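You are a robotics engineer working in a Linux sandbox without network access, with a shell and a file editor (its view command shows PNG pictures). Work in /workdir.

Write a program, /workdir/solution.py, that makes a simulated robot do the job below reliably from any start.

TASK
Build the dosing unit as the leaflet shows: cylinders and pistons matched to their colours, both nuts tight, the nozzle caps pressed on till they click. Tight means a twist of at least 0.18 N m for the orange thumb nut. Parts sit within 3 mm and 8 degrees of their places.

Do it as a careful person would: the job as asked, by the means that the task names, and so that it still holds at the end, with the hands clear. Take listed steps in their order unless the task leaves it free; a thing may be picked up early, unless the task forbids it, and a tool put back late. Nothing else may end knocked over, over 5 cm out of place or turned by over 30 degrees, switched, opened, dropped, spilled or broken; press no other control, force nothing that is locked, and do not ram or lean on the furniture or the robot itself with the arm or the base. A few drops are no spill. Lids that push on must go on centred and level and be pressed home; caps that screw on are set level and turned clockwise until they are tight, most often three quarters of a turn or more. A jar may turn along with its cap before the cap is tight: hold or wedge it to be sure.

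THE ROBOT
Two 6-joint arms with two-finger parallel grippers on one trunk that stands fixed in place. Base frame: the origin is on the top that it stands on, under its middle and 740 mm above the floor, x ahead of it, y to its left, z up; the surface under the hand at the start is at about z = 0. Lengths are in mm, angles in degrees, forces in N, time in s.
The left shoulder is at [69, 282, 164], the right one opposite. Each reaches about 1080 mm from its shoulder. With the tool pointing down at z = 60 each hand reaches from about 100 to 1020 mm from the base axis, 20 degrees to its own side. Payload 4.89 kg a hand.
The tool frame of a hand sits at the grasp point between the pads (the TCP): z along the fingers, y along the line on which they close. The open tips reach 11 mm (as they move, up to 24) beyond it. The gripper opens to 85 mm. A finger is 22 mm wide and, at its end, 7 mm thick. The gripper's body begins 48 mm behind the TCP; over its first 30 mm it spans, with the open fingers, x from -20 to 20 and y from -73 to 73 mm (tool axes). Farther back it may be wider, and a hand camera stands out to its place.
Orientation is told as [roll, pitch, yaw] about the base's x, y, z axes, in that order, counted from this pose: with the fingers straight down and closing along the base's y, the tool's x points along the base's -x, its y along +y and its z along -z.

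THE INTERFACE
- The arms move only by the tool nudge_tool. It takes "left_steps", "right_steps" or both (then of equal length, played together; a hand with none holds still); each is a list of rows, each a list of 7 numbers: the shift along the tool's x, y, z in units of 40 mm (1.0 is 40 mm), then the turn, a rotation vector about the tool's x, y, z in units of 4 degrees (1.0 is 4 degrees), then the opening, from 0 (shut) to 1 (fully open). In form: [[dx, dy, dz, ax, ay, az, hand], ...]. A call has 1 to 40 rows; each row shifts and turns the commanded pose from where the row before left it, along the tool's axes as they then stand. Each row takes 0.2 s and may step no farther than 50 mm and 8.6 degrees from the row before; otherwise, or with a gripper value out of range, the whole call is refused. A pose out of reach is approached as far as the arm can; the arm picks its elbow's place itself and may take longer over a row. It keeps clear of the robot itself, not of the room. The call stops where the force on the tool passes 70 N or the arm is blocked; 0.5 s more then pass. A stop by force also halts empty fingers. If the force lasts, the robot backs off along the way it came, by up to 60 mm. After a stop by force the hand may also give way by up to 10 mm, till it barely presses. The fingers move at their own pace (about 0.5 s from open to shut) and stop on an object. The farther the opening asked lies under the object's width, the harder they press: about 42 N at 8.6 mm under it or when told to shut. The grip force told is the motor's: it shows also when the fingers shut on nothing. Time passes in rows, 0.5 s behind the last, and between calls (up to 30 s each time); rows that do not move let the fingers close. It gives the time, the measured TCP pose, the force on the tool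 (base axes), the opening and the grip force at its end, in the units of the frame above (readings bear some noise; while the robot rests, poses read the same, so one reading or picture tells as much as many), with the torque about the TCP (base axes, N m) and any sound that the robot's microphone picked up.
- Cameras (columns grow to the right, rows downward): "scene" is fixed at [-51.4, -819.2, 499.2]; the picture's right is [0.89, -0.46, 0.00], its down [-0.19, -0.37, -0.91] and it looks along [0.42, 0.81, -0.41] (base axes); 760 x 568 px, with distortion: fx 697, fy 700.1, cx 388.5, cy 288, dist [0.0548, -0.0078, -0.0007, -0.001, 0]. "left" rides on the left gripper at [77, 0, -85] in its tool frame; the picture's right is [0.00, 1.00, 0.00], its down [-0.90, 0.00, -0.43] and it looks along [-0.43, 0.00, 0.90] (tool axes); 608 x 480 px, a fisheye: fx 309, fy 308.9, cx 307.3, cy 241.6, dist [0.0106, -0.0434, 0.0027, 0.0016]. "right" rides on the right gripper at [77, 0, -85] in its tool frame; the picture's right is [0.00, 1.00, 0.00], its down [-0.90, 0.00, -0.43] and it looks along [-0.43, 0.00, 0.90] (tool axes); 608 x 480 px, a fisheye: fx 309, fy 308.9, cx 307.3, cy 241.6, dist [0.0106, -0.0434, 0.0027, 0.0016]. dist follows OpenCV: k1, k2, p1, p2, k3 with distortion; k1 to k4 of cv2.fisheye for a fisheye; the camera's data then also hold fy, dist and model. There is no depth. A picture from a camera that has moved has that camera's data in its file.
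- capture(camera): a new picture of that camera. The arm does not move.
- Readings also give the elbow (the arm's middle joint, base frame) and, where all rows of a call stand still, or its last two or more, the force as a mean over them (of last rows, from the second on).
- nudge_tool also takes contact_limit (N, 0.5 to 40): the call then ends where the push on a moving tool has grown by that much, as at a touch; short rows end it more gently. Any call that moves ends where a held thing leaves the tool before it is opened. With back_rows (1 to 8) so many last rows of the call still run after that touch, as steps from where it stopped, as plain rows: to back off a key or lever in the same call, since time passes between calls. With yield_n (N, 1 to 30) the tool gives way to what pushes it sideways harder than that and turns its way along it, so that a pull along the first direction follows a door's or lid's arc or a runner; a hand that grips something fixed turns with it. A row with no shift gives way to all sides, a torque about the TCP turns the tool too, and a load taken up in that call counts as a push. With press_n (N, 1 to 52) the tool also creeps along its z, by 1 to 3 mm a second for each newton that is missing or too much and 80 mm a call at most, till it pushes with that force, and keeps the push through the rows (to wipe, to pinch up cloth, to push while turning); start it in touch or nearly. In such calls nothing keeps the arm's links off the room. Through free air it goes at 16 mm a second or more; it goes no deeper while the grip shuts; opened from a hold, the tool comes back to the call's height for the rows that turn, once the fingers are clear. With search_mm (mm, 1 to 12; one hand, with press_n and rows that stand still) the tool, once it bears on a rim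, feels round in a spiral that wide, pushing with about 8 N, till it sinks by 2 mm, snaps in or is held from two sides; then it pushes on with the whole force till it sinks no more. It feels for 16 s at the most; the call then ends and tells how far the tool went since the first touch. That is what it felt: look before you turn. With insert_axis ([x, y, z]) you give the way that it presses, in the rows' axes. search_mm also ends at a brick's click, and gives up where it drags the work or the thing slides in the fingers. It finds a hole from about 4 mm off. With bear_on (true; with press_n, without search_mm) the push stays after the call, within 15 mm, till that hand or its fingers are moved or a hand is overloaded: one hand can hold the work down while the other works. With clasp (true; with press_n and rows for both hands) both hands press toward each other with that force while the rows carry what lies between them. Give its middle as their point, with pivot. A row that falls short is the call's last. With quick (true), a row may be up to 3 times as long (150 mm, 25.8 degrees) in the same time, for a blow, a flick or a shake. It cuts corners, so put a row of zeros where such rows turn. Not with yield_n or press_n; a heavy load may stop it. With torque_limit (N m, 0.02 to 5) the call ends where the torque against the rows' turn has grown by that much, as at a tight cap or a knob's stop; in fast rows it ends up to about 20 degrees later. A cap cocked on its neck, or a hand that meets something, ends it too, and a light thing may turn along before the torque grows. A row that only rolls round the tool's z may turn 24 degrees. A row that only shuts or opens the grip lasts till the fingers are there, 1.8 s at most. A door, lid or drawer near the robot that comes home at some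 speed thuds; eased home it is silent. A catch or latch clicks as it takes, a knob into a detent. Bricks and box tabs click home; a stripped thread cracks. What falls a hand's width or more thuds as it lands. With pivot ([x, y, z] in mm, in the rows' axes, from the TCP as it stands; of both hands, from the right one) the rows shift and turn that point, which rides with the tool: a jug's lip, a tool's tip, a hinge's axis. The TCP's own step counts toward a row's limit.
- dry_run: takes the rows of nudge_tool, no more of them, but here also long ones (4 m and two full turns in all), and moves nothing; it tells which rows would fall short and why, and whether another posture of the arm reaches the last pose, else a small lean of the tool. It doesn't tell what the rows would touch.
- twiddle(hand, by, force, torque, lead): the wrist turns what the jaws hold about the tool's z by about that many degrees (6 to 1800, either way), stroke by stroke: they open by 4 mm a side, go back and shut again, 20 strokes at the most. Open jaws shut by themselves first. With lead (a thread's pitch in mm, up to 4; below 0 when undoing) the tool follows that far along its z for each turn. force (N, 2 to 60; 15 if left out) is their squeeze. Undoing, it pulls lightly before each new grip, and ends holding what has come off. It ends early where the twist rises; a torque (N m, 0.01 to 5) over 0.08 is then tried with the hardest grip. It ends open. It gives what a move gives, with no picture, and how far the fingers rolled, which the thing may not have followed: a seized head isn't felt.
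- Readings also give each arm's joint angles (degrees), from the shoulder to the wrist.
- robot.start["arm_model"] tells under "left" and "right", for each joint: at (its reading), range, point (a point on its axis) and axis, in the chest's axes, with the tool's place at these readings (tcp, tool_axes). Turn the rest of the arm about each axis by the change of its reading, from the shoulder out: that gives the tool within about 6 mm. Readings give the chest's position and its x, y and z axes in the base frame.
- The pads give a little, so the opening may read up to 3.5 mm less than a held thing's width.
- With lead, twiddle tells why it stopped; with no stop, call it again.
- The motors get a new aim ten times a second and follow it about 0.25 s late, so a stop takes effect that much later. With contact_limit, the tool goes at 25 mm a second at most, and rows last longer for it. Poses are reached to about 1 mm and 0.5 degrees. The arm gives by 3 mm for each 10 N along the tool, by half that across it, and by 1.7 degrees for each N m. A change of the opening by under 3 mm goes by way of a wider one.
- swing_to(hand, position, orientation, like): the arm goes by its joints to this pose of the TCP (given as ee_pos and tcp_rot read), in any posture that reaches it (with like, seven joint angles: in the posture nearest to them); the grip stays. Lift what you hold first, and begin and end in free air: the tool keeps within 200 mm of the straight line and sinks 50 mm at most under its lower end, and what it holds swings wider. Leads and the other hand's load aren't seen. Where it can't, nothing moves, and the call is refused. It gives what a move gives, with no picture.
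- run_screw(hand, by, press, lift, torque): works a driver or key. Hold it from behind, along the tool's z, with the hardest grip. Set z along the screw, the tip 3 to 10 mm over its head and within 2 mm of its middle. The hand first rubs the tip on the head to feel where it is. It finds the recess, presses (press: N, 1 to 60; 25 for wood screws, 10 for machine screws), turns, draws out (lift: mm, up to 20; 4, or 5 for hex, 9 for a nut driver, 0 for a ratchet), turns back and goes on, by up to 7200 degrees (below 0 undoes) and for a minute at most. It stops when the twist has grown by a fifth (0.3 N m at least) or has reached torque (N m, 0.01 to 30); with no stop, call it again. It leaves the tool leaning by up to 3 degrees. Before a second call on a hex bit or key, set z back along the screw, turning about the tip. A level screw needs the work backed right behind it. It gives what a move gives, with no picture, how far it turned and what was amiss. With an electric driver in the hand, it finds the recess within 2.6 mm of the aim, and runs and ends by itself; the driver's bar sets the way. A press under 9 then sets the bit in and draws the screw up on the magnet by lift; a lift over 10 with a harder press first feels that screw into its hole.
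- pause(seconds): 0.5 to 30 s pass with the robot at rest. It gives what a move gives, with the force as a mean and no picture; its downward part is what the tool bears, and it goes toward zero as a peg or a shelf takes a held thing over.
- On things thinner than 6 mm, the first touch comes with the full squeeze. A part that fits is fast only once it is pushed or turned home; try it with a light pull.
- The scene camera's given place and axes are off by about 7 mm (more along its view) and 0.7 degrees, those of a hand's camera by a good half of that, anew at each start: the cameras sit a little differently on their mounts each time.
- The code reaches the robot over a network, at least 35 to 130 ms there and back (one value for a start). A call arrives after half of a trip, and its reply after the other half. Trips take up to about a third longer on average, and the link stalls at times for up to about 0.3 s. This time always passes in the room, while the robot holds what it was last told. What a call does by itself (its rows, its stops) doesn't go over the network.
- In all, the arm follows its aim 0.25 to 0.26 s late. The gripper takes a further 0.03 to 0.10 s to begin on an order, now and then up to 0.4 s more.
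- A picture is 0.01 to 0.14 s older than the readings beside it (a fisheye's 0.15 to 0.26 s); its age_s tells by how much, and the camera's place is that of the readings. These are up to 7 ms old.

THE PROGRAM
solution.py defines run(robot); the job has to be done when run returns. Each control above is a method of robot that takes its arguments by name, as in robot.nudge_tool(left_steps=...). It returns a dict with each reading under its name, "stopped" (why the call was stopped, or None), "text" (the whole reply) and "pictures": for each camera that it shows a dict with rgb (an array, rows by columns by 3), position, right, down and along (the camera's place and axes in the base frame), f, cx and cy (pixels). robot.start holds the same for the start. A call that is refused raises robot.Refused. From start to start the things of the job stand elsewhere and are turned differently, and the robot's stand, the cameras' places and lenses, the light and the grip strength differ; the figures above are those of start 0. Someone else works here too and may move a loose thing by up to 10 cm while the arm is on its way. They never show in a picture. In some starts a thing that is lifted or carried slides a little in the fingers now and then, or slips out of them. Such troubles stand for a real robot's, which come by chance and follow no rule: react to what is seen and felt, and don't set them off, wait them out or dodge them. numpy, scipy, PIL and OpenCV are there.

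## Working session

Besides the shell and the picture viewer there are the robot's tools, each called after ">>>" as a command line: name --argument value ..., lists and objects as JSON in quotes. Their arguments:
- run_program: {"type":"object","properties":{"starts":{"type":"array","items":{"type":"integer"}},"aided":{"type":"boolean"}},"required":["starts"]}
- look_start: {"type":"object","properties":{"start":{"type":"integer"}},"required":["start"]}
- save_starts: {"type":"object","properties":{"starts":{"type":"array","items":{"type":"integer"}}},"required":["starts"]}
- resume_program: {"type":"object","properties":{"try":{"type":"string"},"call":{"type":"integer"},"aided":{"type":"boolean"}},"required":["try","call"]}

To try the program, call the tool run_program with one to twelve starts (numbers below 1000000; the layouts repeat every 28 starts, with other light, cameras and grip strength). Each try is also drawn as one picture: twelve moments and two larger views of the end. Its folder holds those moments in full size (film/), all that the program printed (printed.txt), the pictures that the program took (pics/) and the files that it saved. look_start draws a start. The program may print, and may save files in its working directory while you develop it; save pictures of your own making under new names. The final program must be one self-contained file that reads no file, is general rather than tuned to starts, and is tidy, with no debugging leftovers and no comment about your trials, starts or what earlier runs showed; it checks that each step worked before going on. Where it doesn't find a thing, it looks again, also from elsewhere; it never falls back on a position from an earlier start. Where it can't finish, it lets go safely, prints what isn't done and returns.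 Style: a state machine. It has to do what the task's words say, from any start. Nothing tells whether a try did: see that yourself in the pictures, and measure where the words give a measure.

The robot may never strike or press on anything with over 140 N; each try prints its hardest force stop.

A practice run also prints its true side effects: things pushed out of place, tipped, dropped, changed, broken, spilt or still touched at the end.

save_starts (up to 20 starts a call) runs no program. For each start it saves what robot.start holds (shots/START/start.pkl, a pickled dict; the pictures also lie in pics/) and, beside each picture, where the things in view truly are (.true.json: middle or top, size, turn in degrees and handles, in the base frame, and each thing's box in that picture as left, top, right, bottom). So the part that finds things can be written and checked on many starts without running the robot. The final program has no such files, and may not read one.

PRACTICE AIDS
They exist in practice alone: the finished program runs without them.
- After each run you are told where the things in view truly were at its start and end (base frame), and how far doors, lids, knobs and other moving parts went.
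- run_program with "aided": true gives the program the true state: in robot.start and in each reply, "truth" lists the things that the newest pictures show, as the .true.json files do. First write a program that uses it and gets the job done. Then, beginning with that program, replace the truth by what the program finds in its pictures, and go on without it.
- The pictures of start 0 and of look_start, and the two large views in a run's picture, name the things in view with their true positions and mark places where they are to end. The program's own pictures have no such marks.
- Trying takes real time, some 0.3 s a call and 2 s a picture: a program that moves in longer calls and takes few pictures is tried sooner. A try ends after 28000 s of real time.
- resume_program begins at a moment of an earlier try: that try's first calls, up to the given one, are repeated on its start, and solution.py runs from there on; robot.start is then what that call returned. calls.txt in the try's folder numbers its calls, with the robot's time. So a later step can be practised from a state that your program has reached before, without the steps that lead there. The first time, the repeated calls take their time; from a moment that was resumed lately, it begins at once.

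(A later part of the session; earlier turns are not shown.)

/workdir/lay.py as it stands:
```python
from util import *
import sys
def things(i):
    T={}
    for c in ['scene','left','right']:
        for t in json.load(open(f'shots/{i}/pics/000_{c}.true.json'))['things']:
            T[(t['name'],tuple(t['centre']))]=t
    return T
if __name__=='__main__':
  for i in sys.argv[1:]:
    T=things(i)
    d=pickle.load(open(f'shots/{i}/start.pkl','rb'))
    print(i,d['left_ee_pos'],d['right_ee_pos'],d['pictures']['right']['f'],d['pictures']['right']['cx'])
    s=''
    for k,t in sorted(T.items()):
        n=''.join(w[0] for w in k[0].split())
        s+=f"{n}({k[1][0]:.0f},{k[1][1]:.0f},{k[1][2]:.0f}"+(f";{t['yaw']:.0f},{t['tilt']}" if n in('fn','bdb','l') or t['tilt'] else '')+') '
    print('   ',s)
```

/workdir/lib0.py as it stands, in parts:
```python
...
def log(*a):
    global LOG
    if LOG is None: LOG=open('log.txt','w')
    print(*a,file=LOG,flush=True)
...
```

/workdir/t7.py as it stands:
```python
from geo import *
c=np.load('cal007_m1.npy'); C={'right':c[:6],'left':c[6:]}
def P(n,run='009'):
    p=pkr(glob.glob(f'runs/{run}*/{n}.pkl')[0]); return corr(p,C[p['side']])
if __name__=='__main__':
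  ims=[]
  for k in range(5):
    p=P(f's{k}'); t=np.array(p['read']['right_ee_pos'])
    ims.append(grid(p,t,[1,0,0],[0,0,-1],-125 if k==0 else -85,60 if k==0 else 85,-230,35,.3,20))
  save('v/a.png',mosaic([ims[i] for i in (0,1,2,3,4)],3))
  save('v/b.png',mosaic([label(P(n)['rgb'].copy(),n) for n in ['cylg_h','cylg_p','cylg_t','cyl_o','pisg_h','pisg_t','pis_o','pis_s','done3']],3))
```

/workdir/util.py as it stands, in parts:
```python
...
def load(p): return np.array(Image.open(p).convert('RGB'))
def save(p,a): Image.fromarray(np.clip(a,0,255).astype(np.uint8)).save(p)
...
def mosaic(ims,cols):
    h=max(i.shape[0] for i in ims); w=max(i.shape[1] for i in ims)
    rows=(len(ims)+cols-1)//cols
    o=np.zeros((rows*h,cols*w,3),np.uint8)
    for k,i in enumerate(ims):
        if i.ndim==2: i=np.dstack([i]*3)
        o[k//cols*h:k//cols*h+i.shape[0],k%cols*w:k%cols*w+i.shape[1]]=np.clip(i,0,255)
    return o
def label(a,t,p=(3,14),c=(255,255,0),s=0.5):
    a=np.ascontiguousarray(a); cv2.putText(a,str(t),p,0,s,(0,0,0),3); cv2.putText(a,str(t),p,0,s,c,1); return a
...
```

```bash
cd /workdir; d=$(ls -d runs/* | tail -1); echo $d; cut -c1-520 $d/log.txt | sed "s/the force on the tool changed by as much as was asked; the commanded pose now lies on the row's line, as far along as the tool got//; s/the force on the tool changed.*the comm//"
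```

```text
runs/011_start0
settle [[-0.7, 0.5, 0.4], [0.9, 0.0, 0.4], [0.0, -0.3, 0.3], [0.0, -0.3, 0.3], [0.0, -0.3, 0.3], [-0.8, -0.1, 0.0]]
closed 13.6 left [463.9, 57.8, 26.2] [-0.1, 0.1, 57.8] F [0.0, 0.0, 0.3] T [0.01, -0.01, 0.01] gap 16.2 42.1  {}
lay 23.1 left [199.8, 58.7, 26.3] [-0.1, -0.3, 59.8] F [0.1, -0.7, 0.0] T [0.02, -0.02, 0.02] gap 16.2 42.0 stopped in row 7 (left hand): an {'stopped in row 7 (left hand)': ""}
[{'name': 'filling nozzle', 'centre': [210.0, 66.0, 8.0], 'size': [16.0, 16.0, 59.0], 'yaw': -30.0, 'tilt': 90, 'foot_top_z': [-3.0, 19.0]}, {'name': 'filling nozzle', 'centre': [508.0, -222.0, 8.0], 'size': [16.0, 16.0, 59.0], 'yaw': -155.0, 'tilt': 90, 'foot_top_z': [0.0, 16.0]}, {'name': 'filling nozzle', 'centre': [527.0, -12.0, 8.0], 'size': [16.0, 16.0, 59.0], 'yaw': 11.0, 'tilt': 90, 'foot_top_z': [-2.0, 17.0]}]
settle [[1.1, 0.5, 0.8], [-0.6, -0.0, 0.6], [0.5, -0.1, 0.8], [-0.3, 0.1, -0.2]]
closed 38.0 left [199.2, 47.2, 26.3] [-0.1, 44.5, -119.7] F [0.3, 0.2, -0.4] T [0.03, 0.02, 0.01] gap 15.7 42.4  {}
settle [[0.6, 2.1, -1.4], [-0.0, 0.3, -1.5]]
down 57.1 left [341.4, -47.5, 90.8] [-0.3, -44.8, -29.5] F [0.0, -0.2, -0.9] T [0.03, 0.0, 0.02] gap 15.7 41.7  {}
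settle [[1.4, 0.8, 0.9], [-0.4, -0.4, 0.8], [-0.2, 0.2, 0.5]]
down (1.5, 0) 62.8 left [341.7, -46.3, 115.8] [-0.4, -44.8, -29.5] F [0.6, -0.5, 0.1] T [-0.05, 0.02, -0.01] gap 15.7 41.9 stopped in row 8 (left hand): an {'stopped in row 8 (left hand)': ""}
search 81.6 left [339.0, -45.4, 90.7] [-0.3, -45.7, -29.2] F [-0.3, -1.4, 9.7] T [0.0, -0.14, 0.01] gap 15.7 42.1  {'the left tool went since the first touch': [-2.6, 1.3, -0.1]}
[ -2.2    1.48 -30.49]
settle [[-0.3, -1.3, -4.7], [-0.0, 0.5, -3.2], [-0.0, 0.5, -3.1], [0.1, -0.2, -3.3]]
down (0, 2.2) 88.2 left [341.3, -45.5, 117.3] [-0.6, -45.2, -29.2] F [0.5, 0.6, -0.4] T [0.02, 0.06, 0.02] gap 15.7 41.2 stopped in row 3 (left hand): an {'stopped in row 3 (left hand)': ""}
search 108.0 left [339.2, -47.8, 90.3] [2.6, -46.3, -31.6] F [16.7, 4.9, 9.2] T [0.13, -0.55, 0.15] gap 15.7 42.1  {'the left tool went since the first touch': [-2.0, -1.9, -0.6]}
[ -2.    -0.92 -30.89]
settle [[-1.3, -1.6, 0.9], [0.3, 0.5, 0.8], [1.1, -0.1, 0.7], [-0.3, -0.6, 1.7], [0.1, 0.3, 1.6]]
down (-3, 0) 116.0 left [338.2, -46.7, 117.7] [1.4, -45.2, -31.3] F [-0.9, -0.7, -0.9] T [0.02, 0.04, -0.04] gap 16.0 41.5 stopped in row 6 (left hand): an {'stopped in row 6 (left hand)': ""}
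search 120.5 left [338.3, -46.2, 90.7] [1.0, -45.8, -30.8] F [1.0, 0.6, 1.9] T [0.01, 0.05, -0.02] gap 16.0 41.7 stopped in row 3 (left hand): it sank and bears again, or is held from two sides; the commanded {'the left tool went since the first touch': [1.3, 0.3, -25.8], 'stopped in row 3 (left hand)': 'it sank and bears again, or is held from two sides; the commanded pose is now the measured one'}
[ -2.9    0.68 -30.49]
settle [[1.1, -0.3, 0.2], [0.1, 0.1, 0.0]]
down 125.5 left [340.3, -46.7, 118.7] [1.0, -45.9, -30.8] F [0.0, 0.6, -0.7] T [0.03, 0.05, 0.02] gap 15.5 41.6 stopped in row 3 (left hand): an {'stopped in row 3 (left hand)': ""}
open 126.5 left [340.4, -46.7, 118.7] [1.0, -45.9, -30.8] F [-0.2, 0.5, -0.2] T [-0.01, -0.02, -0.03] gap 29.7 0.0  {}
settle [[-1.2, -0.8, 1.8], [0.4, 0.2, 0.6], [0.3, 0.1, 0.6], [-0.5, 0.7, 0.8], [-0.1, -0.7, 0.6], [0.5, 0.2, 0.7]]
closed 148.5 right [258.1, -194.3, 28.1] [0.0, 0.0, -0.1] F [0.0, -0.6, 2.9] T [0.0, -0.03, 0.0] gap 16.1 41.5  {}
settle [[-0.7, 1.6, 2.2], [-0.3, -0.9, 2.2], [0.4, 0.2, 2.4], [0.4, 0.1, 2.4], [-0.1, -0.8, 2.2], [0.3, 0.2, 2.1]]
touch 163.4 right [356.1, -56.2, 110.3] [0.0, 0.1, -0.1] F [-0.3, -0.4, 0.1] T [-0.02, -0.01, 0.01] gap 16.1 41.9 stopped in row 15 (right hand):  {'heard': 'snap', 'stopped in row 15 (right hand)': ""}
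press 164.6 right [355.9, -55.9, 110.2] [-0.1, 0.0, -0.1] F [-0.6, -1.1, 5.1] T [-0.05, 0.02, 0.0] gap 16.1 41.5  {}
press 165.8 right [356.1, -55.8, 110.2] [0.0, 0.0, -0.1] F [-2.9, -0.9, 11.6] T [-0.1, 0.09, -0.02] gap 16.1 41.8  {}
press 167.0 right [356.2, -55.7, 110.2] [0.0, 0.0, -0.1] F [-4.3, -2.8, 16.8] T [-0.1, 0.17, -0.01] gap 16.1 42.2  {}
press 168.2 right [356.2, -55.4, 110.0] [-0.1, -0.2, -0.1] F [-1.5, -3.6, 15.3] T [-0.09, 0.02, -0.01] gap 16.1 41.9  {}
press 169.4 right [356.4, -55.4, 110.1] [-0.1, -0.1, -0.1] F [-4.0, -2.6, 18.9] T [-0.1, 0.06, -0.03] gap 16.1 42.1  {}
press 170.6 right [356.4, -55.5, 110.0] [0.1, -0.1, -0.1] F [-3.3, -1.4, 22.7] T [-0.01, 0.09, 0.0] gap 16.1 42.2  {}
press 171.8 right [356.5, -55.5, 110.0] [0.1, -0.1, -0.1] F [-4.0, -1.1, 24.9] T [-0.01, 0.12, -0.03] gap 16.1 41.5  {}
press 173.0 right [356.5, -55.5, 110.0] [0.1, -0.2, -0.1] F [-4.6, -1.4, 28.7] T [-0.05, 0.11, -0.01] gap 16.1 42.1  {}
press 174.2 right [357.0, -55.6, 109.2] [0.1, -0.3, -0.1] F [-4.3, -2.1, 30.9] T [-0.05, 0.05, 0.0] gap 16.1 41.9  {}
press 175.4 right [356.9, -55.5, 107.7] [0.0, -0.4, -0.1] F [-2.6, -3.3, 31.1] T [-0.11, 0.06, 0.0] gap 15.9 41.9  {}
press 176.6 right [357.0, -55.5, 105.9] [0.0, -0.4, -0.1] F [-3.3, -4.4, 30.8] T [-0.14, 0.05, 0.01] gap 15.9 41.4  {}
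press 177.8 right [357.1, -55.4, 104.2] [0.0, -0.4, -0.1] F [-2.7, -4.1, 30.8] T [-0.13, 0.03, 0.01] gap 15.9 41.8  {}
pull 179.2 right [357.2, -55.5, 104.2] [0.1, -0.1, -0.1] F [-2.8, -0.3, 15.8] T [-0.01, -0.03, 0.0] gap 15.9 41.7  {}
[{'name': 'filling nozzle', 'centre': [357.0, -56.0, 62.0], 'size': [16.0, 16.0, 59.0], 'yaw': 25.0, 'tilt': 0, 'foot_top_z': [32.0, 91.0]}, {'name': 'filling nozzle', 'centre': [508.0, -222.0, 8.0], 'size': [16.0, 16.0, 59.0], 'yaw': -155.0, 'tilt': 90, 'foot_top_z': [0.0, 16.0]}, {'name': 'filling nozzle', 'centre': [527.0, -12.0, 8.0], 'size': [16.0, 16.0, 59.0], 'yaw': 11.0, 'tilt': 90, 'foot_top_z': [-2.0, 17.0]}, {'name': 'purple nozzle cap', 'centre': [212.0, -337.0, 8.0], 'size': [16.0, 16.0, 16.0], 'yaw': 
199.44142603874207
```

```bash
cd /workdir; cat > t8.py <<'E'
from t7 import *
save('v/b.png',mosaic([label(P(n,r)['rgb'].copy(),n) for n,r in [('noz_p','011'),('n45_h','011'),('n45_t','011'),('n45_o','011'),('cap_h','011'),('cap_t','011'),('bar_t','010'),('nut1_t','010'),('nut2_w1','010')]],3))
E
python3 t8.py
```

```text
(no output)
```

View /workdir/v/b.png

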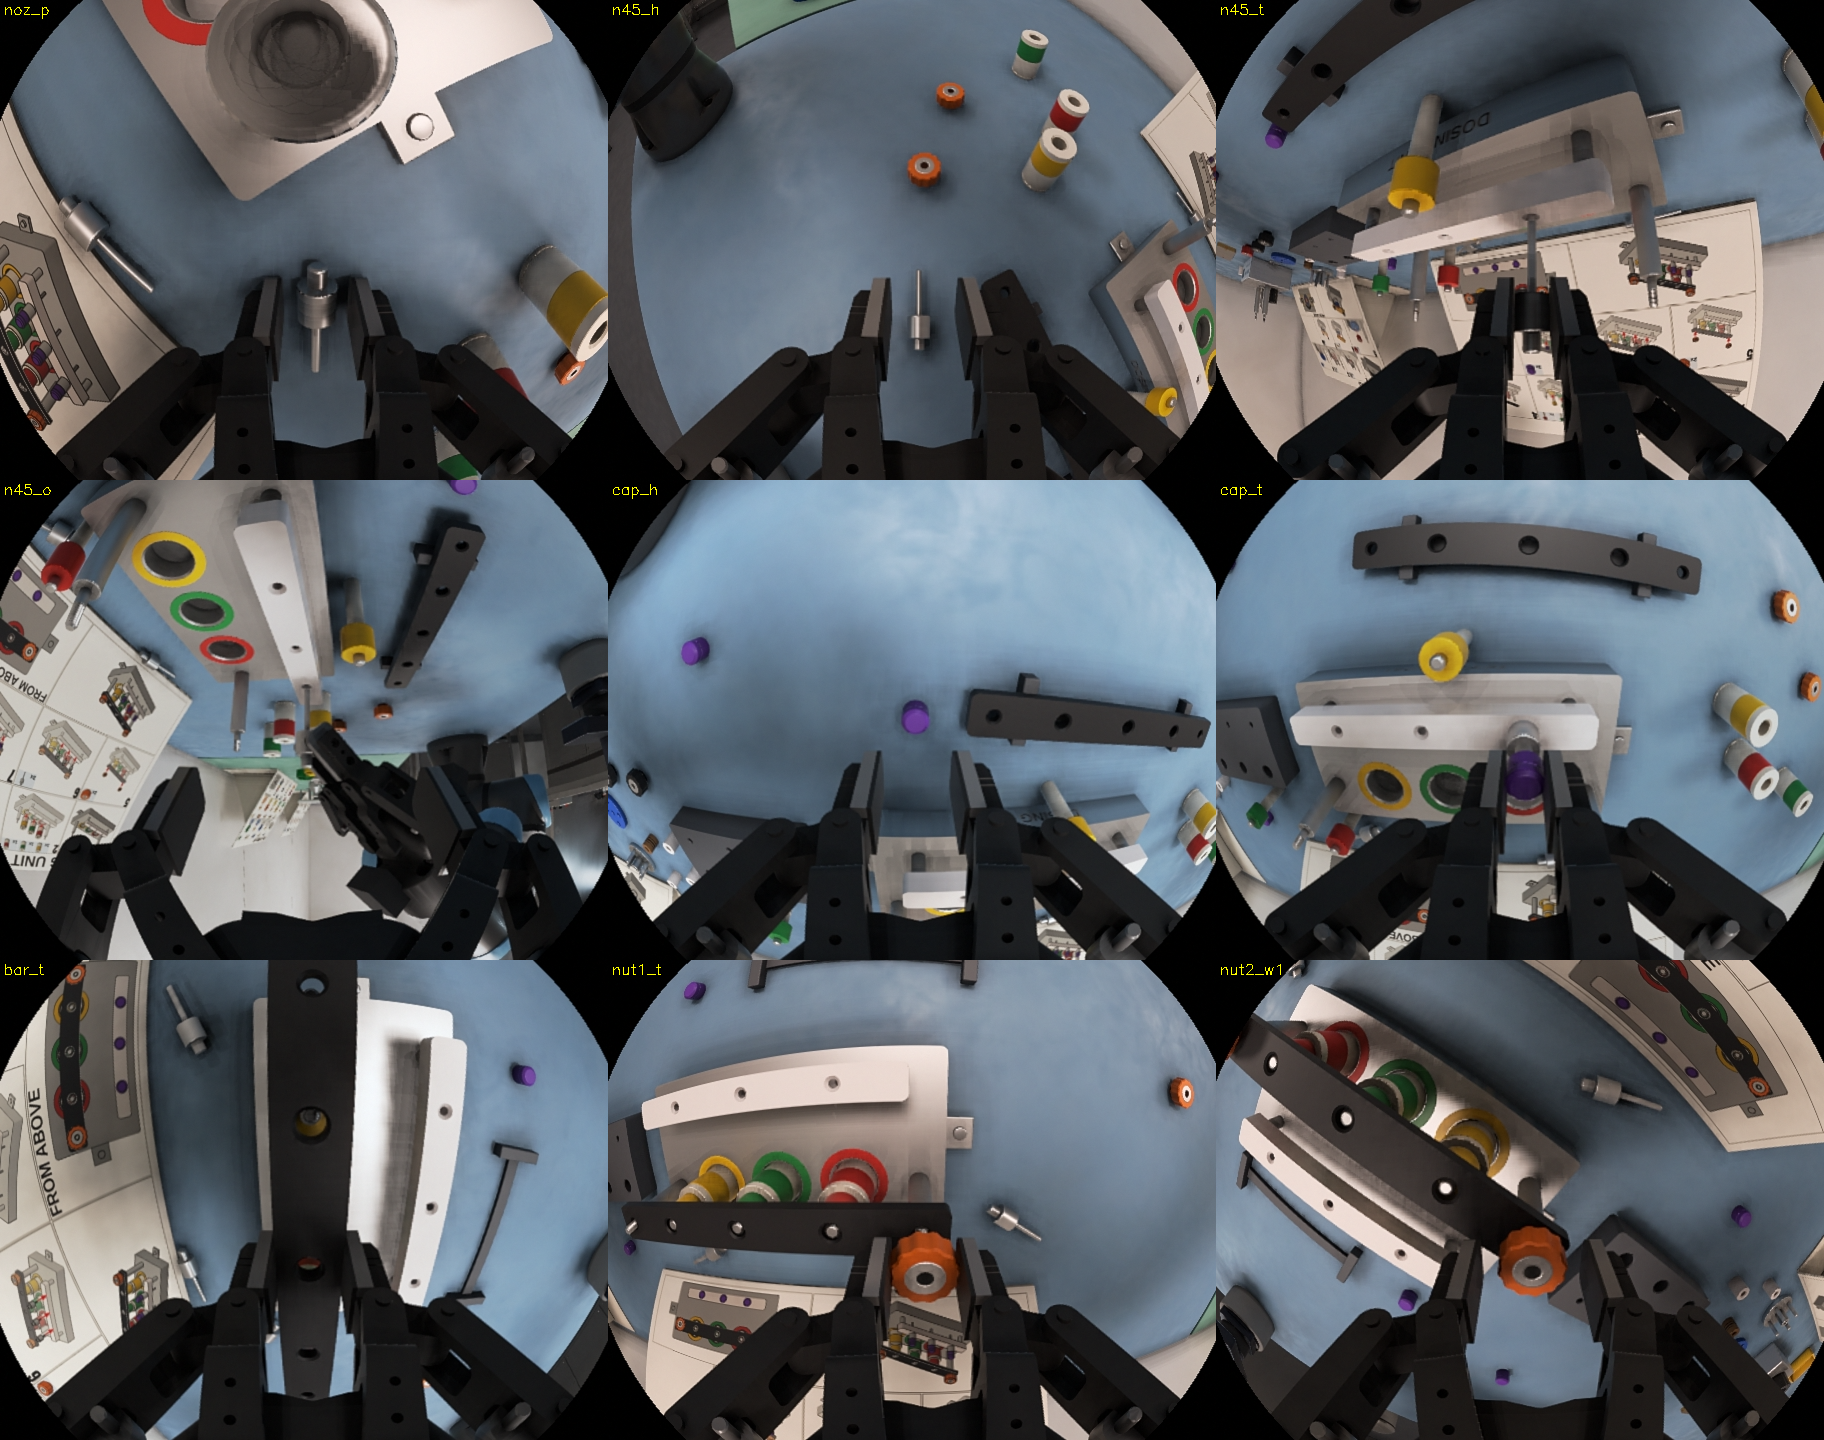

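```bash
cd /workdir
cat > t9.py <<'E'
from geo import *
from lay import things
import collections
S=collections.defaultdict(list); mats=[]
for i in list(range(29))+[33,41,61,69,1005]:
    d=pickle.load(open(f'shots/{i}/start.pkl','rb'))
    for s in('left','right'):
        p=d['pictures'][s]; im=p['rgb'].astype(np.float32)
        a=im[:280:3,40:570:3].reshape(-1,3); L=np.log(a+2); m=(L[:,2]-L[:,0]>.2)&(L[:,2]>L[:,1])&(a.max(1)>25)
        mat=np.median(a[m],0); 
        g=a[(abs(L[:,2]-L[:,0])<.3)&(a.min(1)>.9*mat[2])&(a.max(1)<245)&(L[:,2]-L[:,0]<.1)]
        w=np.median(g,0) if len(g)>50 else np.zeros(3)
        if s=='right' or i%4==0: print(i,s[0],mat,np.log(mat/mat[1])[[0,2]].round(2),w,np.log((w+.1)/(w[1]+.1))[[0,2]].round(2),round(m.mean(),2))
E
python3 t9.py
```

```text
0 l [117. 134. 152.] [-0.14  0.13] [223. 203. 188.] [ 0.09 -0.08] 0.55
0 r [ 89. 109. 127.] [-0.2   0.15] [201. 196. 187.] [ 0.03 -0.05] 0.43
1 r [108. 143. 177.] [-0.28  0.21] [213. 219. 216.] [-0.03 -0.01] 0.55
2 r [107. 129. 156.] [-0.19  0.19] [214. 207. 202.] [ 0.03 -0.02] 0.57
3 r [107. 132. 157.] [-0.21  0.17] [207. 204. 198.] [ 0.01 -0.03] 0.42
4 l [130. 148. 166.] [-0.13  0.11] [165. 189. 163.] [-0.14 -0.15] 0.52
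4 r [ 98. 115. 129.] [-0.16  0.11] [195. 185. 172.] [ 0.05 -0.07] 0.62
5 r [ 96. 114. 134.] [-0.17  0.16] [209. 198. 191.] [ 0.05 -0.04] 0.46
6 r [ 87. 100. 112.] [-0.14  0.11] [194. 180. 163.] [ 0.07 -0.1 ] 0.42
7 r [74. 86. 97.] [-0.15  0.12] [163. 149. 137.] [ 0.09 -0.08] 0.31
8 l [ 95. 121. 151.] [-0.24  0.22] [194. 193. 193.] [0.01 0.  ] 0.54
8 r [56. 74. 91.] [-0.28  0.21] [132. 131. 127.] [ 0.01 -0.03] 0.41
9 r [ 99. 117. 136.] [-0.17  0.15] [202. 190. 180.] [ 0.06 -0.05] 0.4
10 r [ 93. 118. 139.] [-0.24  0.16] [204. 202. 195.] [ 0.01 -0.04] 0.48
11 r [108. 132. 151.] [-0.2   0.13] [226. 221. 212.] [ 0.02 -0.04] 0.37
12 l [100. 117. 131.] [-0.16  0.11] [195. 181. 166.] [ 0.07 -0.09] 0.63
12 r [ 78.  95. 108.] [-0.2   0.13] [177. 170. 158.] [ 0.04 -0.07] 0.52
13 r [ 97.  115.5 128. ] [-0.17  0.1 ] [190. 183. 169.] [ 0.04 -0.08] 0.34
14 r [106. 125. 143.] [-0.16  0.13] [199. 190. 181.] [ 0.05 -0.05] 0.71
15 r [115. 141. 160.] [-0.2   0.13] [211. 206. 199.] [ 0.02 -0.03] 0.38
16 l [118. 138. 150.] [-0.16  0.08] [215. 202. 181.] [ 0.06 -0.11] 0.4
16 r [ 92. 106. 119.] [-0.14  0.12] [213. 195. 180.] [ 0.09 -0.08] 0.36
17 r [ 92. 117. 138.] [-0.24  0.17] [202. 202. 197.] [ 0.   -0.03] 0.48
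18 r [ 97. 117. 137.] [-0.19  0.16] [209. 201. 194.] [ 0.04 -0.04] 0.5
19 r [114. 137. 156.] [-0.18  0.13] [223. 212. 197.] [ 0.05 -0.07] 0.41
20 l [113. 137. 162.] [-0.19  0.17] [229. 220. 215.] [ 0.04 -0.02] 0.62
20 r [107. 131. 155.] [-0.2   0.17] [216. 210. 203.] [ 0.03 -0.03] 0.46
21 r [ 95. 117. 145.] [-0.21  0.21] [213. 206. 205.] [ 0.03 -0.  ] 0.46
22 r [108. 131. 153.] [-0.19  0.16] [223. 215. 207.] [ 0.04 -0.04] 0.52
23 r [ 90. 113. 135.] [-0.23  0.18] [208. 201. 195.] [ 0.03 -0.03] 0.44
24 l [119. 143. 157.] [-0.18  0.09] [195. 189. 183.] [ 0.03 -0.03] 0.48
24 r [120. 144. 163.] [-0.18  0.12] [223. 217. 207.] [ 0.03 -0.05] 0.42
25 r [126. 155. 180.] [-0.21  0.15] [226. 222. 212.] [ 0.02 -0.05] 0.48
26 r [ 86. 104. 126.] [-0.19  0.19] [200. 188. 185.] [ 0.06 -0.02] 0.47
27 r [ 85. 107. 128.] [-0.23  0.18] [212. 206. 200.] [ 0.03 -0.03] 0.43
28 l [112. 140. 164.] [-0.22  0.16] [211. 207. 199.] [ 0.02 -0.04] 0.66
28 r [ 80. 112. 141.] [-0.34  0.23] [152. 163. 161.] [-0.07 -0.01] 0.57
33 r [107. 136. 164.] [-0.24  0.19] [208. 207. 205.] [ 0.   -0.01] 0.62
41 r [138. 165. 188.] [-0.18  0.13] [231. 224. 217.] [ 0.03 -0.03] 0.55
61 r [116. 135. 150.] [-0.15  0.11] [222. 212. 199.] [ 0.05 -0.06] 0.44
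69 r [100. 122. 141.] [-0.2   0.14] [211. 204. 194.] [ 0.03 -0.05] 0.41
1005 r [ 76.  94. 108.] [-0.21  0.14] [181. 176. 166.] [ 0.03 -0.06] 0.45
```

```bash
cd /workdir && ls && cat lib0.py && cat geo.py && cat util.py && cat lay.py
```

```text
cal007.npy
cal007_0.npy
cal007_10.npy
cal007_m1.npy
cal007_m2.npy
geo.py
lay.py
lib0.py
pics
runs
shots
solution.py
start0
t1.py
t2.py
t3.py
t4.py
t5.py
t6.py
t7.py
t8.py
t9.py
util.py
v
import numpy as np, cv2, pickle, time
from scipy.spatial.transform import Rotation as Rot
np.set_printoptions(precision=2,suppress=True)
R0=np.diag([-1.,1.,-1.])
CAM=np.array([77,0,-85.])
LOG=None
def log(*a):
    global LOG
    if LOG is None: LOG=open('log.txt','w')
    print(*a,file=LOG,flush=True)
def rpy(r,p,y): return Rot.from_euler('xyz',[r,p,y],degrees=True).as_matrix()@R0
def torpy(R): return Rot.from_matrix(R@R0.T).as_euler('xyz',degrees=True)
class Arm:
    def __init__(s,robot,side,sh):
        s.r=robot; s.side=side; s.sh=sh; s.open=min(1,s.g('finger_gap')/85); s.sync()
    def sync(s): s.cp=s.p; s.cR=s.R
    def g(s,k): return s.sh['last'][s.side+'_'+k]
    @property
    def p(s): return np.array(s.g('ee_pos'),float)
    @property
    def R(s): return rpy(*s.g('tcp_rot'))
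    def rows(s,p,R,step=40,ang=8):
        p0=s.cp; Ra=s.cR
        rv=Rot.from_matrix(Ra.T@R).as_rotvec(degrees=True); d=np.array(p,float)-p0
        n=max(1,int(np.ceil(max(np.linalg.norm(d)/step,np.linalg.norm(rv)/ang))))
        out=[];Rk=Ra
        for k in range(n):
            out.append([*(Rk.T@d/n/40),*(rv/n/4),s.open])
            Rk=Rk@Rot.from_rotvec(rv/n,degrees=True).as_matrix()
        return [[float(v) for v in r] for r in out]
    def send(s,rows,**kw):
        for i in range(0,len(rows),40):
            r=s.r.nudge_tool(**{s.side+'_steps':rows[i:i+40]},**kw); s.sh['last']=r
            if r['stopped']: break
        return r
    def go(s,p,R=None,step=40,ang=8,hand=None,still=0,**kw):
        if hand is not None: s.open=hand
        R=s.cR if R is None else R
        r=s.send(s.rows(p,R,step,ang)+[[0,0,0,0,0,0,s.open]]*still,**kw)
        s.cp=np.array(p,float); s.cR=R
        if r['stopped'] or np.linalg.norm(s.p-s.cp)>6: s.sync()
        return r
    def swing(s,p,R,**kw):
        r=s.r.swing_to(hand=s.side,position=[float(v) for v in p],orientation=[float(v) for v in torpy(R)],**kw); s.sh['last']=r
        s.cp=np.array(p,float); s.cR=R; return r
    def grip(s,o,n=1):
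        s.open=o; return s.send([[0,0,0,0,0,0,o]]*n)
    def show(s,t=''):
        r=s.sh['last']
        log(t,r['t'],s.side,s.g('ee_pos'),s.g('tcp_rot'),'F',s.g('force'),'T',s.g('wrist_torque'),'gap',s.g('finger_gap'),s.g('grasp_force'),(r['stopped'] or '')[:95],{k:v for k,v in r.items() if not k.startswith(('left_','right_','chest')) and 'joints allow' not in k and k not in('text','pictures','t','stopped','truth','arm_model')})
    def cap(s,name=None,cam=None):
        r=s.r.capture(camera=cam or s.side)
        if name: 
            d=dict(r); d['read']={k:v for k,v in s.sh['last'].items() if k not in('pictures','text','truth')}
            pickle.dump(d,open(name+'.pkl','wb'))
        return r
    def camto(s,c,R,**kw): return s.go(np.array(c)-R@CAM,R,still=2,**kw)
    def camswing(s,c,R): s.swing(np.array(c)-R@CAM,R); s.grip(s.open,2)
def lookR(c,t,up):
    "tool rotation whose camera at c looks at t; picture top toward up"
    a=np.array(t,float)-c; a/=np.linalg.norm(a); d=-np.array(up,float); d-=a*(a@d); d/=np.linalg.norm(d); r=np.cross(d,a)
    Mt=np.array([[0,1,0],[-.9026,0,-.4305],[-.4305,0,.9026]])
    U,_,V=np.linalg.svd(np.array([r,d,a]).T@Mt); return U@V
def rx(a): c,s=np.cos(a),np.sin(a); return np.array([[1,0,0],[0,c,-s],[0,s,c]])
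def ry(a): c,s=np.cos(a),np.sin(a); return np.array([[c,0,s],[0,1,0],[-s,0,c]])
def rz(a): c,s=np.cos(a),np.sin(a); return np.array([[c,-s,0],[s,c,0],[0,0,1]])
def fk(side,q):
    M=np.diag([1,1. if side=='right' else -1,1]); q=np.radians(q); a=q[1]+q[2]-q[3]
    w=ry(q[1])@[0,0,425]+ry(q[1]+q[2])@[0,0,392]+ry(a)@[100,134,0]
    R=rz(q[0])@ry(a)@rx(-q[4])@ry(q[5])@np.array([[-1,0,0],[0,0,1],[0,1,0.]])
    return M@([60,-420,164]+rz(q[0])@w+242*R[:,2]),M@R@M
def ik(side,p,R):
    M=np.diag([1,1. if side=='right' else -1,1]); R=M@R@M; W=M@p-242*R[:,2]-[60,-420,164]
    q1=np.arctan2(W[1],W[0])-np.arcsin(134/np.hypot(*W[:2])); W=rz(-q1)@W; R=rz(-q1)@R
    q5=np.arccos(R[1,2]); a=np.arctan2(-R[0,2],-R[2,2]); e=ry(a)[:,0]; W=W-100*e
    q3=np.arccos((W[0]**2+W[2]**2-425**2-392**2)/(2*425*392)); q2=np.arctan2(W[0],W[2])-np.arctan2(392*np.sin(q3),425+392*np.cos(q3))
    return np.degrees([q1,q2,q3,q2+q3-a,q5,np.arctan2(e@R[:,1],-e@R[:,0])])
def jgo(s,p,R):
    q0=ik(s.side,s.cp,s.cR); q1=ik(s.side,np.array(p,float),R); rows=[]
    n=int(np.ceil(max(np.abs(q1-q0).max()/6,np.linalg.norm(np.array(p)-s.cp)/35,1)))
    for k in range(1,n+1):
        a,b=fk(s.side,q0+(q1-q0)*k/n); rows+=s.rows(a,b,49,8.5); s.cp,s.cR=a,b
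    r=s.send(rows+[[0,0,0,0,0,0,s.open]]*2)
    if r['stopped'] or np.linalg.norm(s.p-s.cp)>6: s.show('JSTOP %s %s'%(p,q1)); s.sync()
    return r
Arm.jgo=jgo
Arm.swing=lambda s,p,R: s.jgo(p,R)
Arm.camswing=lambda s,c,R: s.jgo(np.array(c)-R@CAM,R)

def settle(a,p,tol=.3,R=None):
    p=np.array(p,float); es=[]
    for i in range(6):
        e=a.p-p; es.append(e.round(1).tolist())
        if np.hypot(*e[:2])<tol: break
        a.go(a.cp-e*[1,1,0])
    log('settle',es)
def pick(a,xy,z,o,yaw,name,zs=200):
    a.open=o; a.jgo([*xy,zs],rpy(0,0,yaw)); a.go([*xy,z+60],still=2); a.cap(name+'_h'); a.go([*xy,z],step=10,still=1); settle(a,[*xy,z]); a.cap(name+'_p')
    a.grip(0,1); a.show('closed'); a.go([*xy,zs],step=20)
from util import *
from scipy.optimize import least_squares
from scipy.spatial.transform import Rotation as Rot
from scipy.ndimage import map_coordinates
np.set_printoptions(precision=3,suppress=True,linewidth=160)
def corr(p,c):
    q=dict(p); M=np.array([p['right'],p['down'],p['along']],float); U,_,V=np.linalg.svd(M); M=U@V
    q['position']=np.array(p['position'])+M.T@c[:3]
    M=Rot.from_rotvec(np.radians(c[3:6])).as_matrix().T@M
    q['right'],q['down'],q['along']=M
    if len(c)>6: q['f']=p['f']*(1+c[6]/100); q['fy']=p['fy']*(1+c[6]/100); q['cx']=p['cx']+c[7]; q['cy']=p['cy']+c[8]
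    return q
def ray(p,uv):
    uv=np.asarray(uv,float); x=(uv[...,0]-p['cx'])/p['f']; y=(uv[...,1]-p['cy'])/p['fy']; td=np.hypot(x,y)+1e-12
    th=td.copy(); k=p['dist']
    for _ in range(12): th=td/(1+k[0]*th**2+k[1]*th**4+k[2]*th**6+k[3]*th**8)
    d=np.stack([np.sin(th)*x/td,np.sin(th)*y/td,np.cos(th)],-1)
    return d@np.array([p['right'],p['down'],p['along']])
def onz(p,uv,z):
    d=ray(p,uv); o=np.array(p['position']); return o+d*((z-o[2])/d[...,2])[...,None]
def tri(obs):
    A=np.zeros((3,3)); b=np.zeros(3)
    for p,uv in obs:
        d=ray(p,uv); Q=np.eye(3)-np.outer(d,d); A+=Q; b+=Q@p['position']
    return np.linalg.solve(A,b)
def edges(p,P,P2,w):
    u=fish_proj(p,P); t=fish_proj(p,P2)-u; t/=np.linalg.norm(t,axis=1,keepdims=True); n=np.stack([-t[:,1],t[:,0]],1)
    s=np.arange(-w-1,w+1.01,.25); g=(u[:,None]+s[None,:,None]*n[:,None]).astype(np.float32)
    im=cv2.GaussianBlur(p['rgb'].astype(np.float32),(0,0),.6)
    v=np.stack([map_coordinates(im[...,c],[g[...,1],g[...,0]],order=3,mode='nearest') for c in range(3)],-1)
    d=np.linalg.norm(v[:,4:]-v[:,:-4],axis=2); s=s[2:-2]
    k=d[:,1:-1].argmax(1)+1; i=np.arange(len(k)); a,b,c=d[i,k-1],d[i,k],d[i,k+1]
    off=s[k]+.25*np.clip(.5*(a-c)/np.minimum(a-2*b+c,-1e-6),-1,1)
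    return u+off[:,None]*n,n,b
def circ(c,r,n=40,dt=0):
    a=np.arange(n)*2*np.pi/n+dt; return np.array(c)+r*np.stack([np.cos(a),np.sin(a),0*a],1)
def overlay(p,Ps,k=4,pad=15,box=None):
    u=fish_proj(p,Ps); lo=np.maximum(u.min(0)-pad,0).astype(int); hi=(u.max(0)+pad).astype(int)
    if box is not None: lo=np.array(box[:2]); hi=np.array(box[2:])
    im=up(p['rgb'][lo[1]:hi[1],lo[0]:hi[0]],k).copy()
    for q in (u-lo+.5)*k-.5: cv2.circle(im,(int(q[0]*16),int(q[1]*16)),12,(255,0,255),-1,cv2.LINE_AA,4)
    return im
MT=np.array([[0,1,0],[-.9026,0,-.4305],[-.4305,0,.9026]]); MT/=np.linalg.norm(MT,axis=1,keepdims=True)
def toolR(rot): return Rot.from_euler('xyz',rot,degrees=True).as_matrix()@np.diag([-1,1,-1])
def pkr(f,mode=1):
    D=pickle.load(open(f,'rb')); s=list(D['pictures'])[0]; p=dict(D['pictures'][s]); d=D['read']
    R=toolR(d[s+'_tcp_rot'])
    if mode==2:
        U,_,V=np.linalg.svd(np.array([p['right'],p['down'],p['along']]).T@MT); R=U@V
    if mode:
        p['position']=np.array(d[s+'_ee_pos'])+R@[77,0,-85]; p['right'],p['down'],p['along']=MT@R.T
    p['tcp']=np.array(d[s+'_ee_pos']); p['R']=R; p['read']=d; p['side']=s
    return p
def grid(p,o,u,v,a0,a1,b0,b1,res,tick=10):
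    u=np.array(u,float); v=np.array(v,float)
    im=plane(p,np.array(o)+a0*u+b0*v,u,v,a1-a0,b1-b0,res).copy(); ov=im.copy()
    for a in np.arange(np.ceil(a0/tick)*tick,a1,tick):
        x=int(round((a-a0)/res)); cv2.line(ov,(x,0),(x,9999),(255,0,255),1); cv2.putText(im,'%g'%a,(x+1,10),0,.33,(255,255,0),1); cv2.putText(ov,'%g'%a,(x+1,10),0,.33,(255,255,0),1)
    for b in np.arange(np.ceil(b0/tick)*tick,b1,tick):
        y=int(round((b-b0)/res)); cv2.line(ov,(0,y),(9999,y),(255,0,255),1); cv2.putText(im,'%g'%b,(1,y-1),0,.33,(255,255,0),1); cv2.putText(ov,'%g'%b,(1,y-1),0,.33,(255,255,0),1)
    return (im*.7+ov*.3).astype(np.uint8)
def side(p,c,ax,w,h0,h1,res,tick=5):
    ax=np.array(ax,float); d=np.array(c)-p['position']; u=np.cross(d,ax); u/=np.linalg.norm(u)
    return grid(p,c,u,-ax,-w,w,-h1,-h0,res,tick)
import numpy as np, cv2, json, pickle, glob, os
from PIL import Image
def load(p): return np.array(Image.open(p).convert('RGB'))
def save(p,a): Image.fromarray(np.clip(a,0,255).astype(np.uint8)).save(p)
def up(a,k): return cv2.resize(a,None,fx=k,fy=k,interpolation=cv2.INTER_CUBIC)
def mosaic(ims,cols):
    h=max(i.shape[0] for i in ims); w=max(i.shape[1] for i in ims)
    rows=(len(ims)+cols-1)//cols
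    o=np.zeros((rows*h,cols*w,3),np.uint8)
    for k,i in enumerate(ims):
        if i.ndim==2: i=np.dstack([i]*3)
        o[k//cols*h:k//cols*h+i.shape[0],k%cols*w:k%cols*w+i.shape[1]]=np.clip(i,0,255)
    return o
def label(a,t,p=(3,14),c=(255,255,0),s=0.5):
    a=np.ascontiguousarray(a); cv2.putText(a,str(t),p,0,s,(0,0,0),3); cv2.putText(a,str(t),p,0,s,c,1); return a
def fish_proj(pic,P):
    P=np.asarray(P,float); M=np.array([pic['right'],pic['down'],pic['along']],float)
    q=(P-np.array(pic['position']))@M.T
    r=np.hypot(q[...,0],q[...,1])+1e-12; th=np.arctan2(r,q[...,2]); k=pic['dist']
    td=th*(1+k[0]*th**2+k[1]*th**4+k[2]*th**6+k[3]*th**8)
    return np.stack([pic['f']*td*q[...,0]/r+pic['cx'],pic['fy']*td*q[...,1]/r+pic['cy']],-1)
def plane(pic,o,u,v,w,h,res):
    a,b=np.meshgrid(np.arange(0,w,res),np.arange(0,h,res))
    P=np.array(o,float)+a[...,None]*np.array(u,float)+b[...,None]*np.array(v,float)
    m=fish_proj(pic,P).astype(np.float32)
    return cv2.remap(pic['rgb'],m[...,0],m[...,1],cv2.INTER_CUBIC)
def pk(p):
    d=pickle.load(open(p,'rb')); return list(d['pictures'].values())[0]
def rp(run,n):
    f=glob.glob(f'runs/{run}*/pics/{n:03d}_*.png')[0]; d=json.load(open(f[:-3]+'json')); d['rgb']=load(f); return d
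from util import *
import sys
def things(i):
    T={}
    for c in ['scene','left','right']:
        for t in json.load(open(f'shots/{i}/pics/000_{c}.true.json'))['things']:
            T[(t['name'],tuple(t['centre']))]=t
    return T
if __name__=='__main__':
  for i in sys.argv[1:]:
    T=things(i)
    d=pickle.load(open(f'shots/{i}/start.pkl','rb'))
    print(i,d['left_ee_pos'],d['right_ee_pos'],d['pictures']['right']['f'],d['pictures']['right']['cx'])
    s=''
    for k,t in sorted(T.items()):
        n=''.join(w[0] for w in k[0].split())
        s+=f"{n}({k[1][0]:.0f},{k[1][1]:.0f},{k[1][2]:.0f}"+(f";{t['yaw']:.0f},{t['tilt']}" if n in('fn','bdb','l') or t['tilt'] else '')+') '
    print('   ',s)
```

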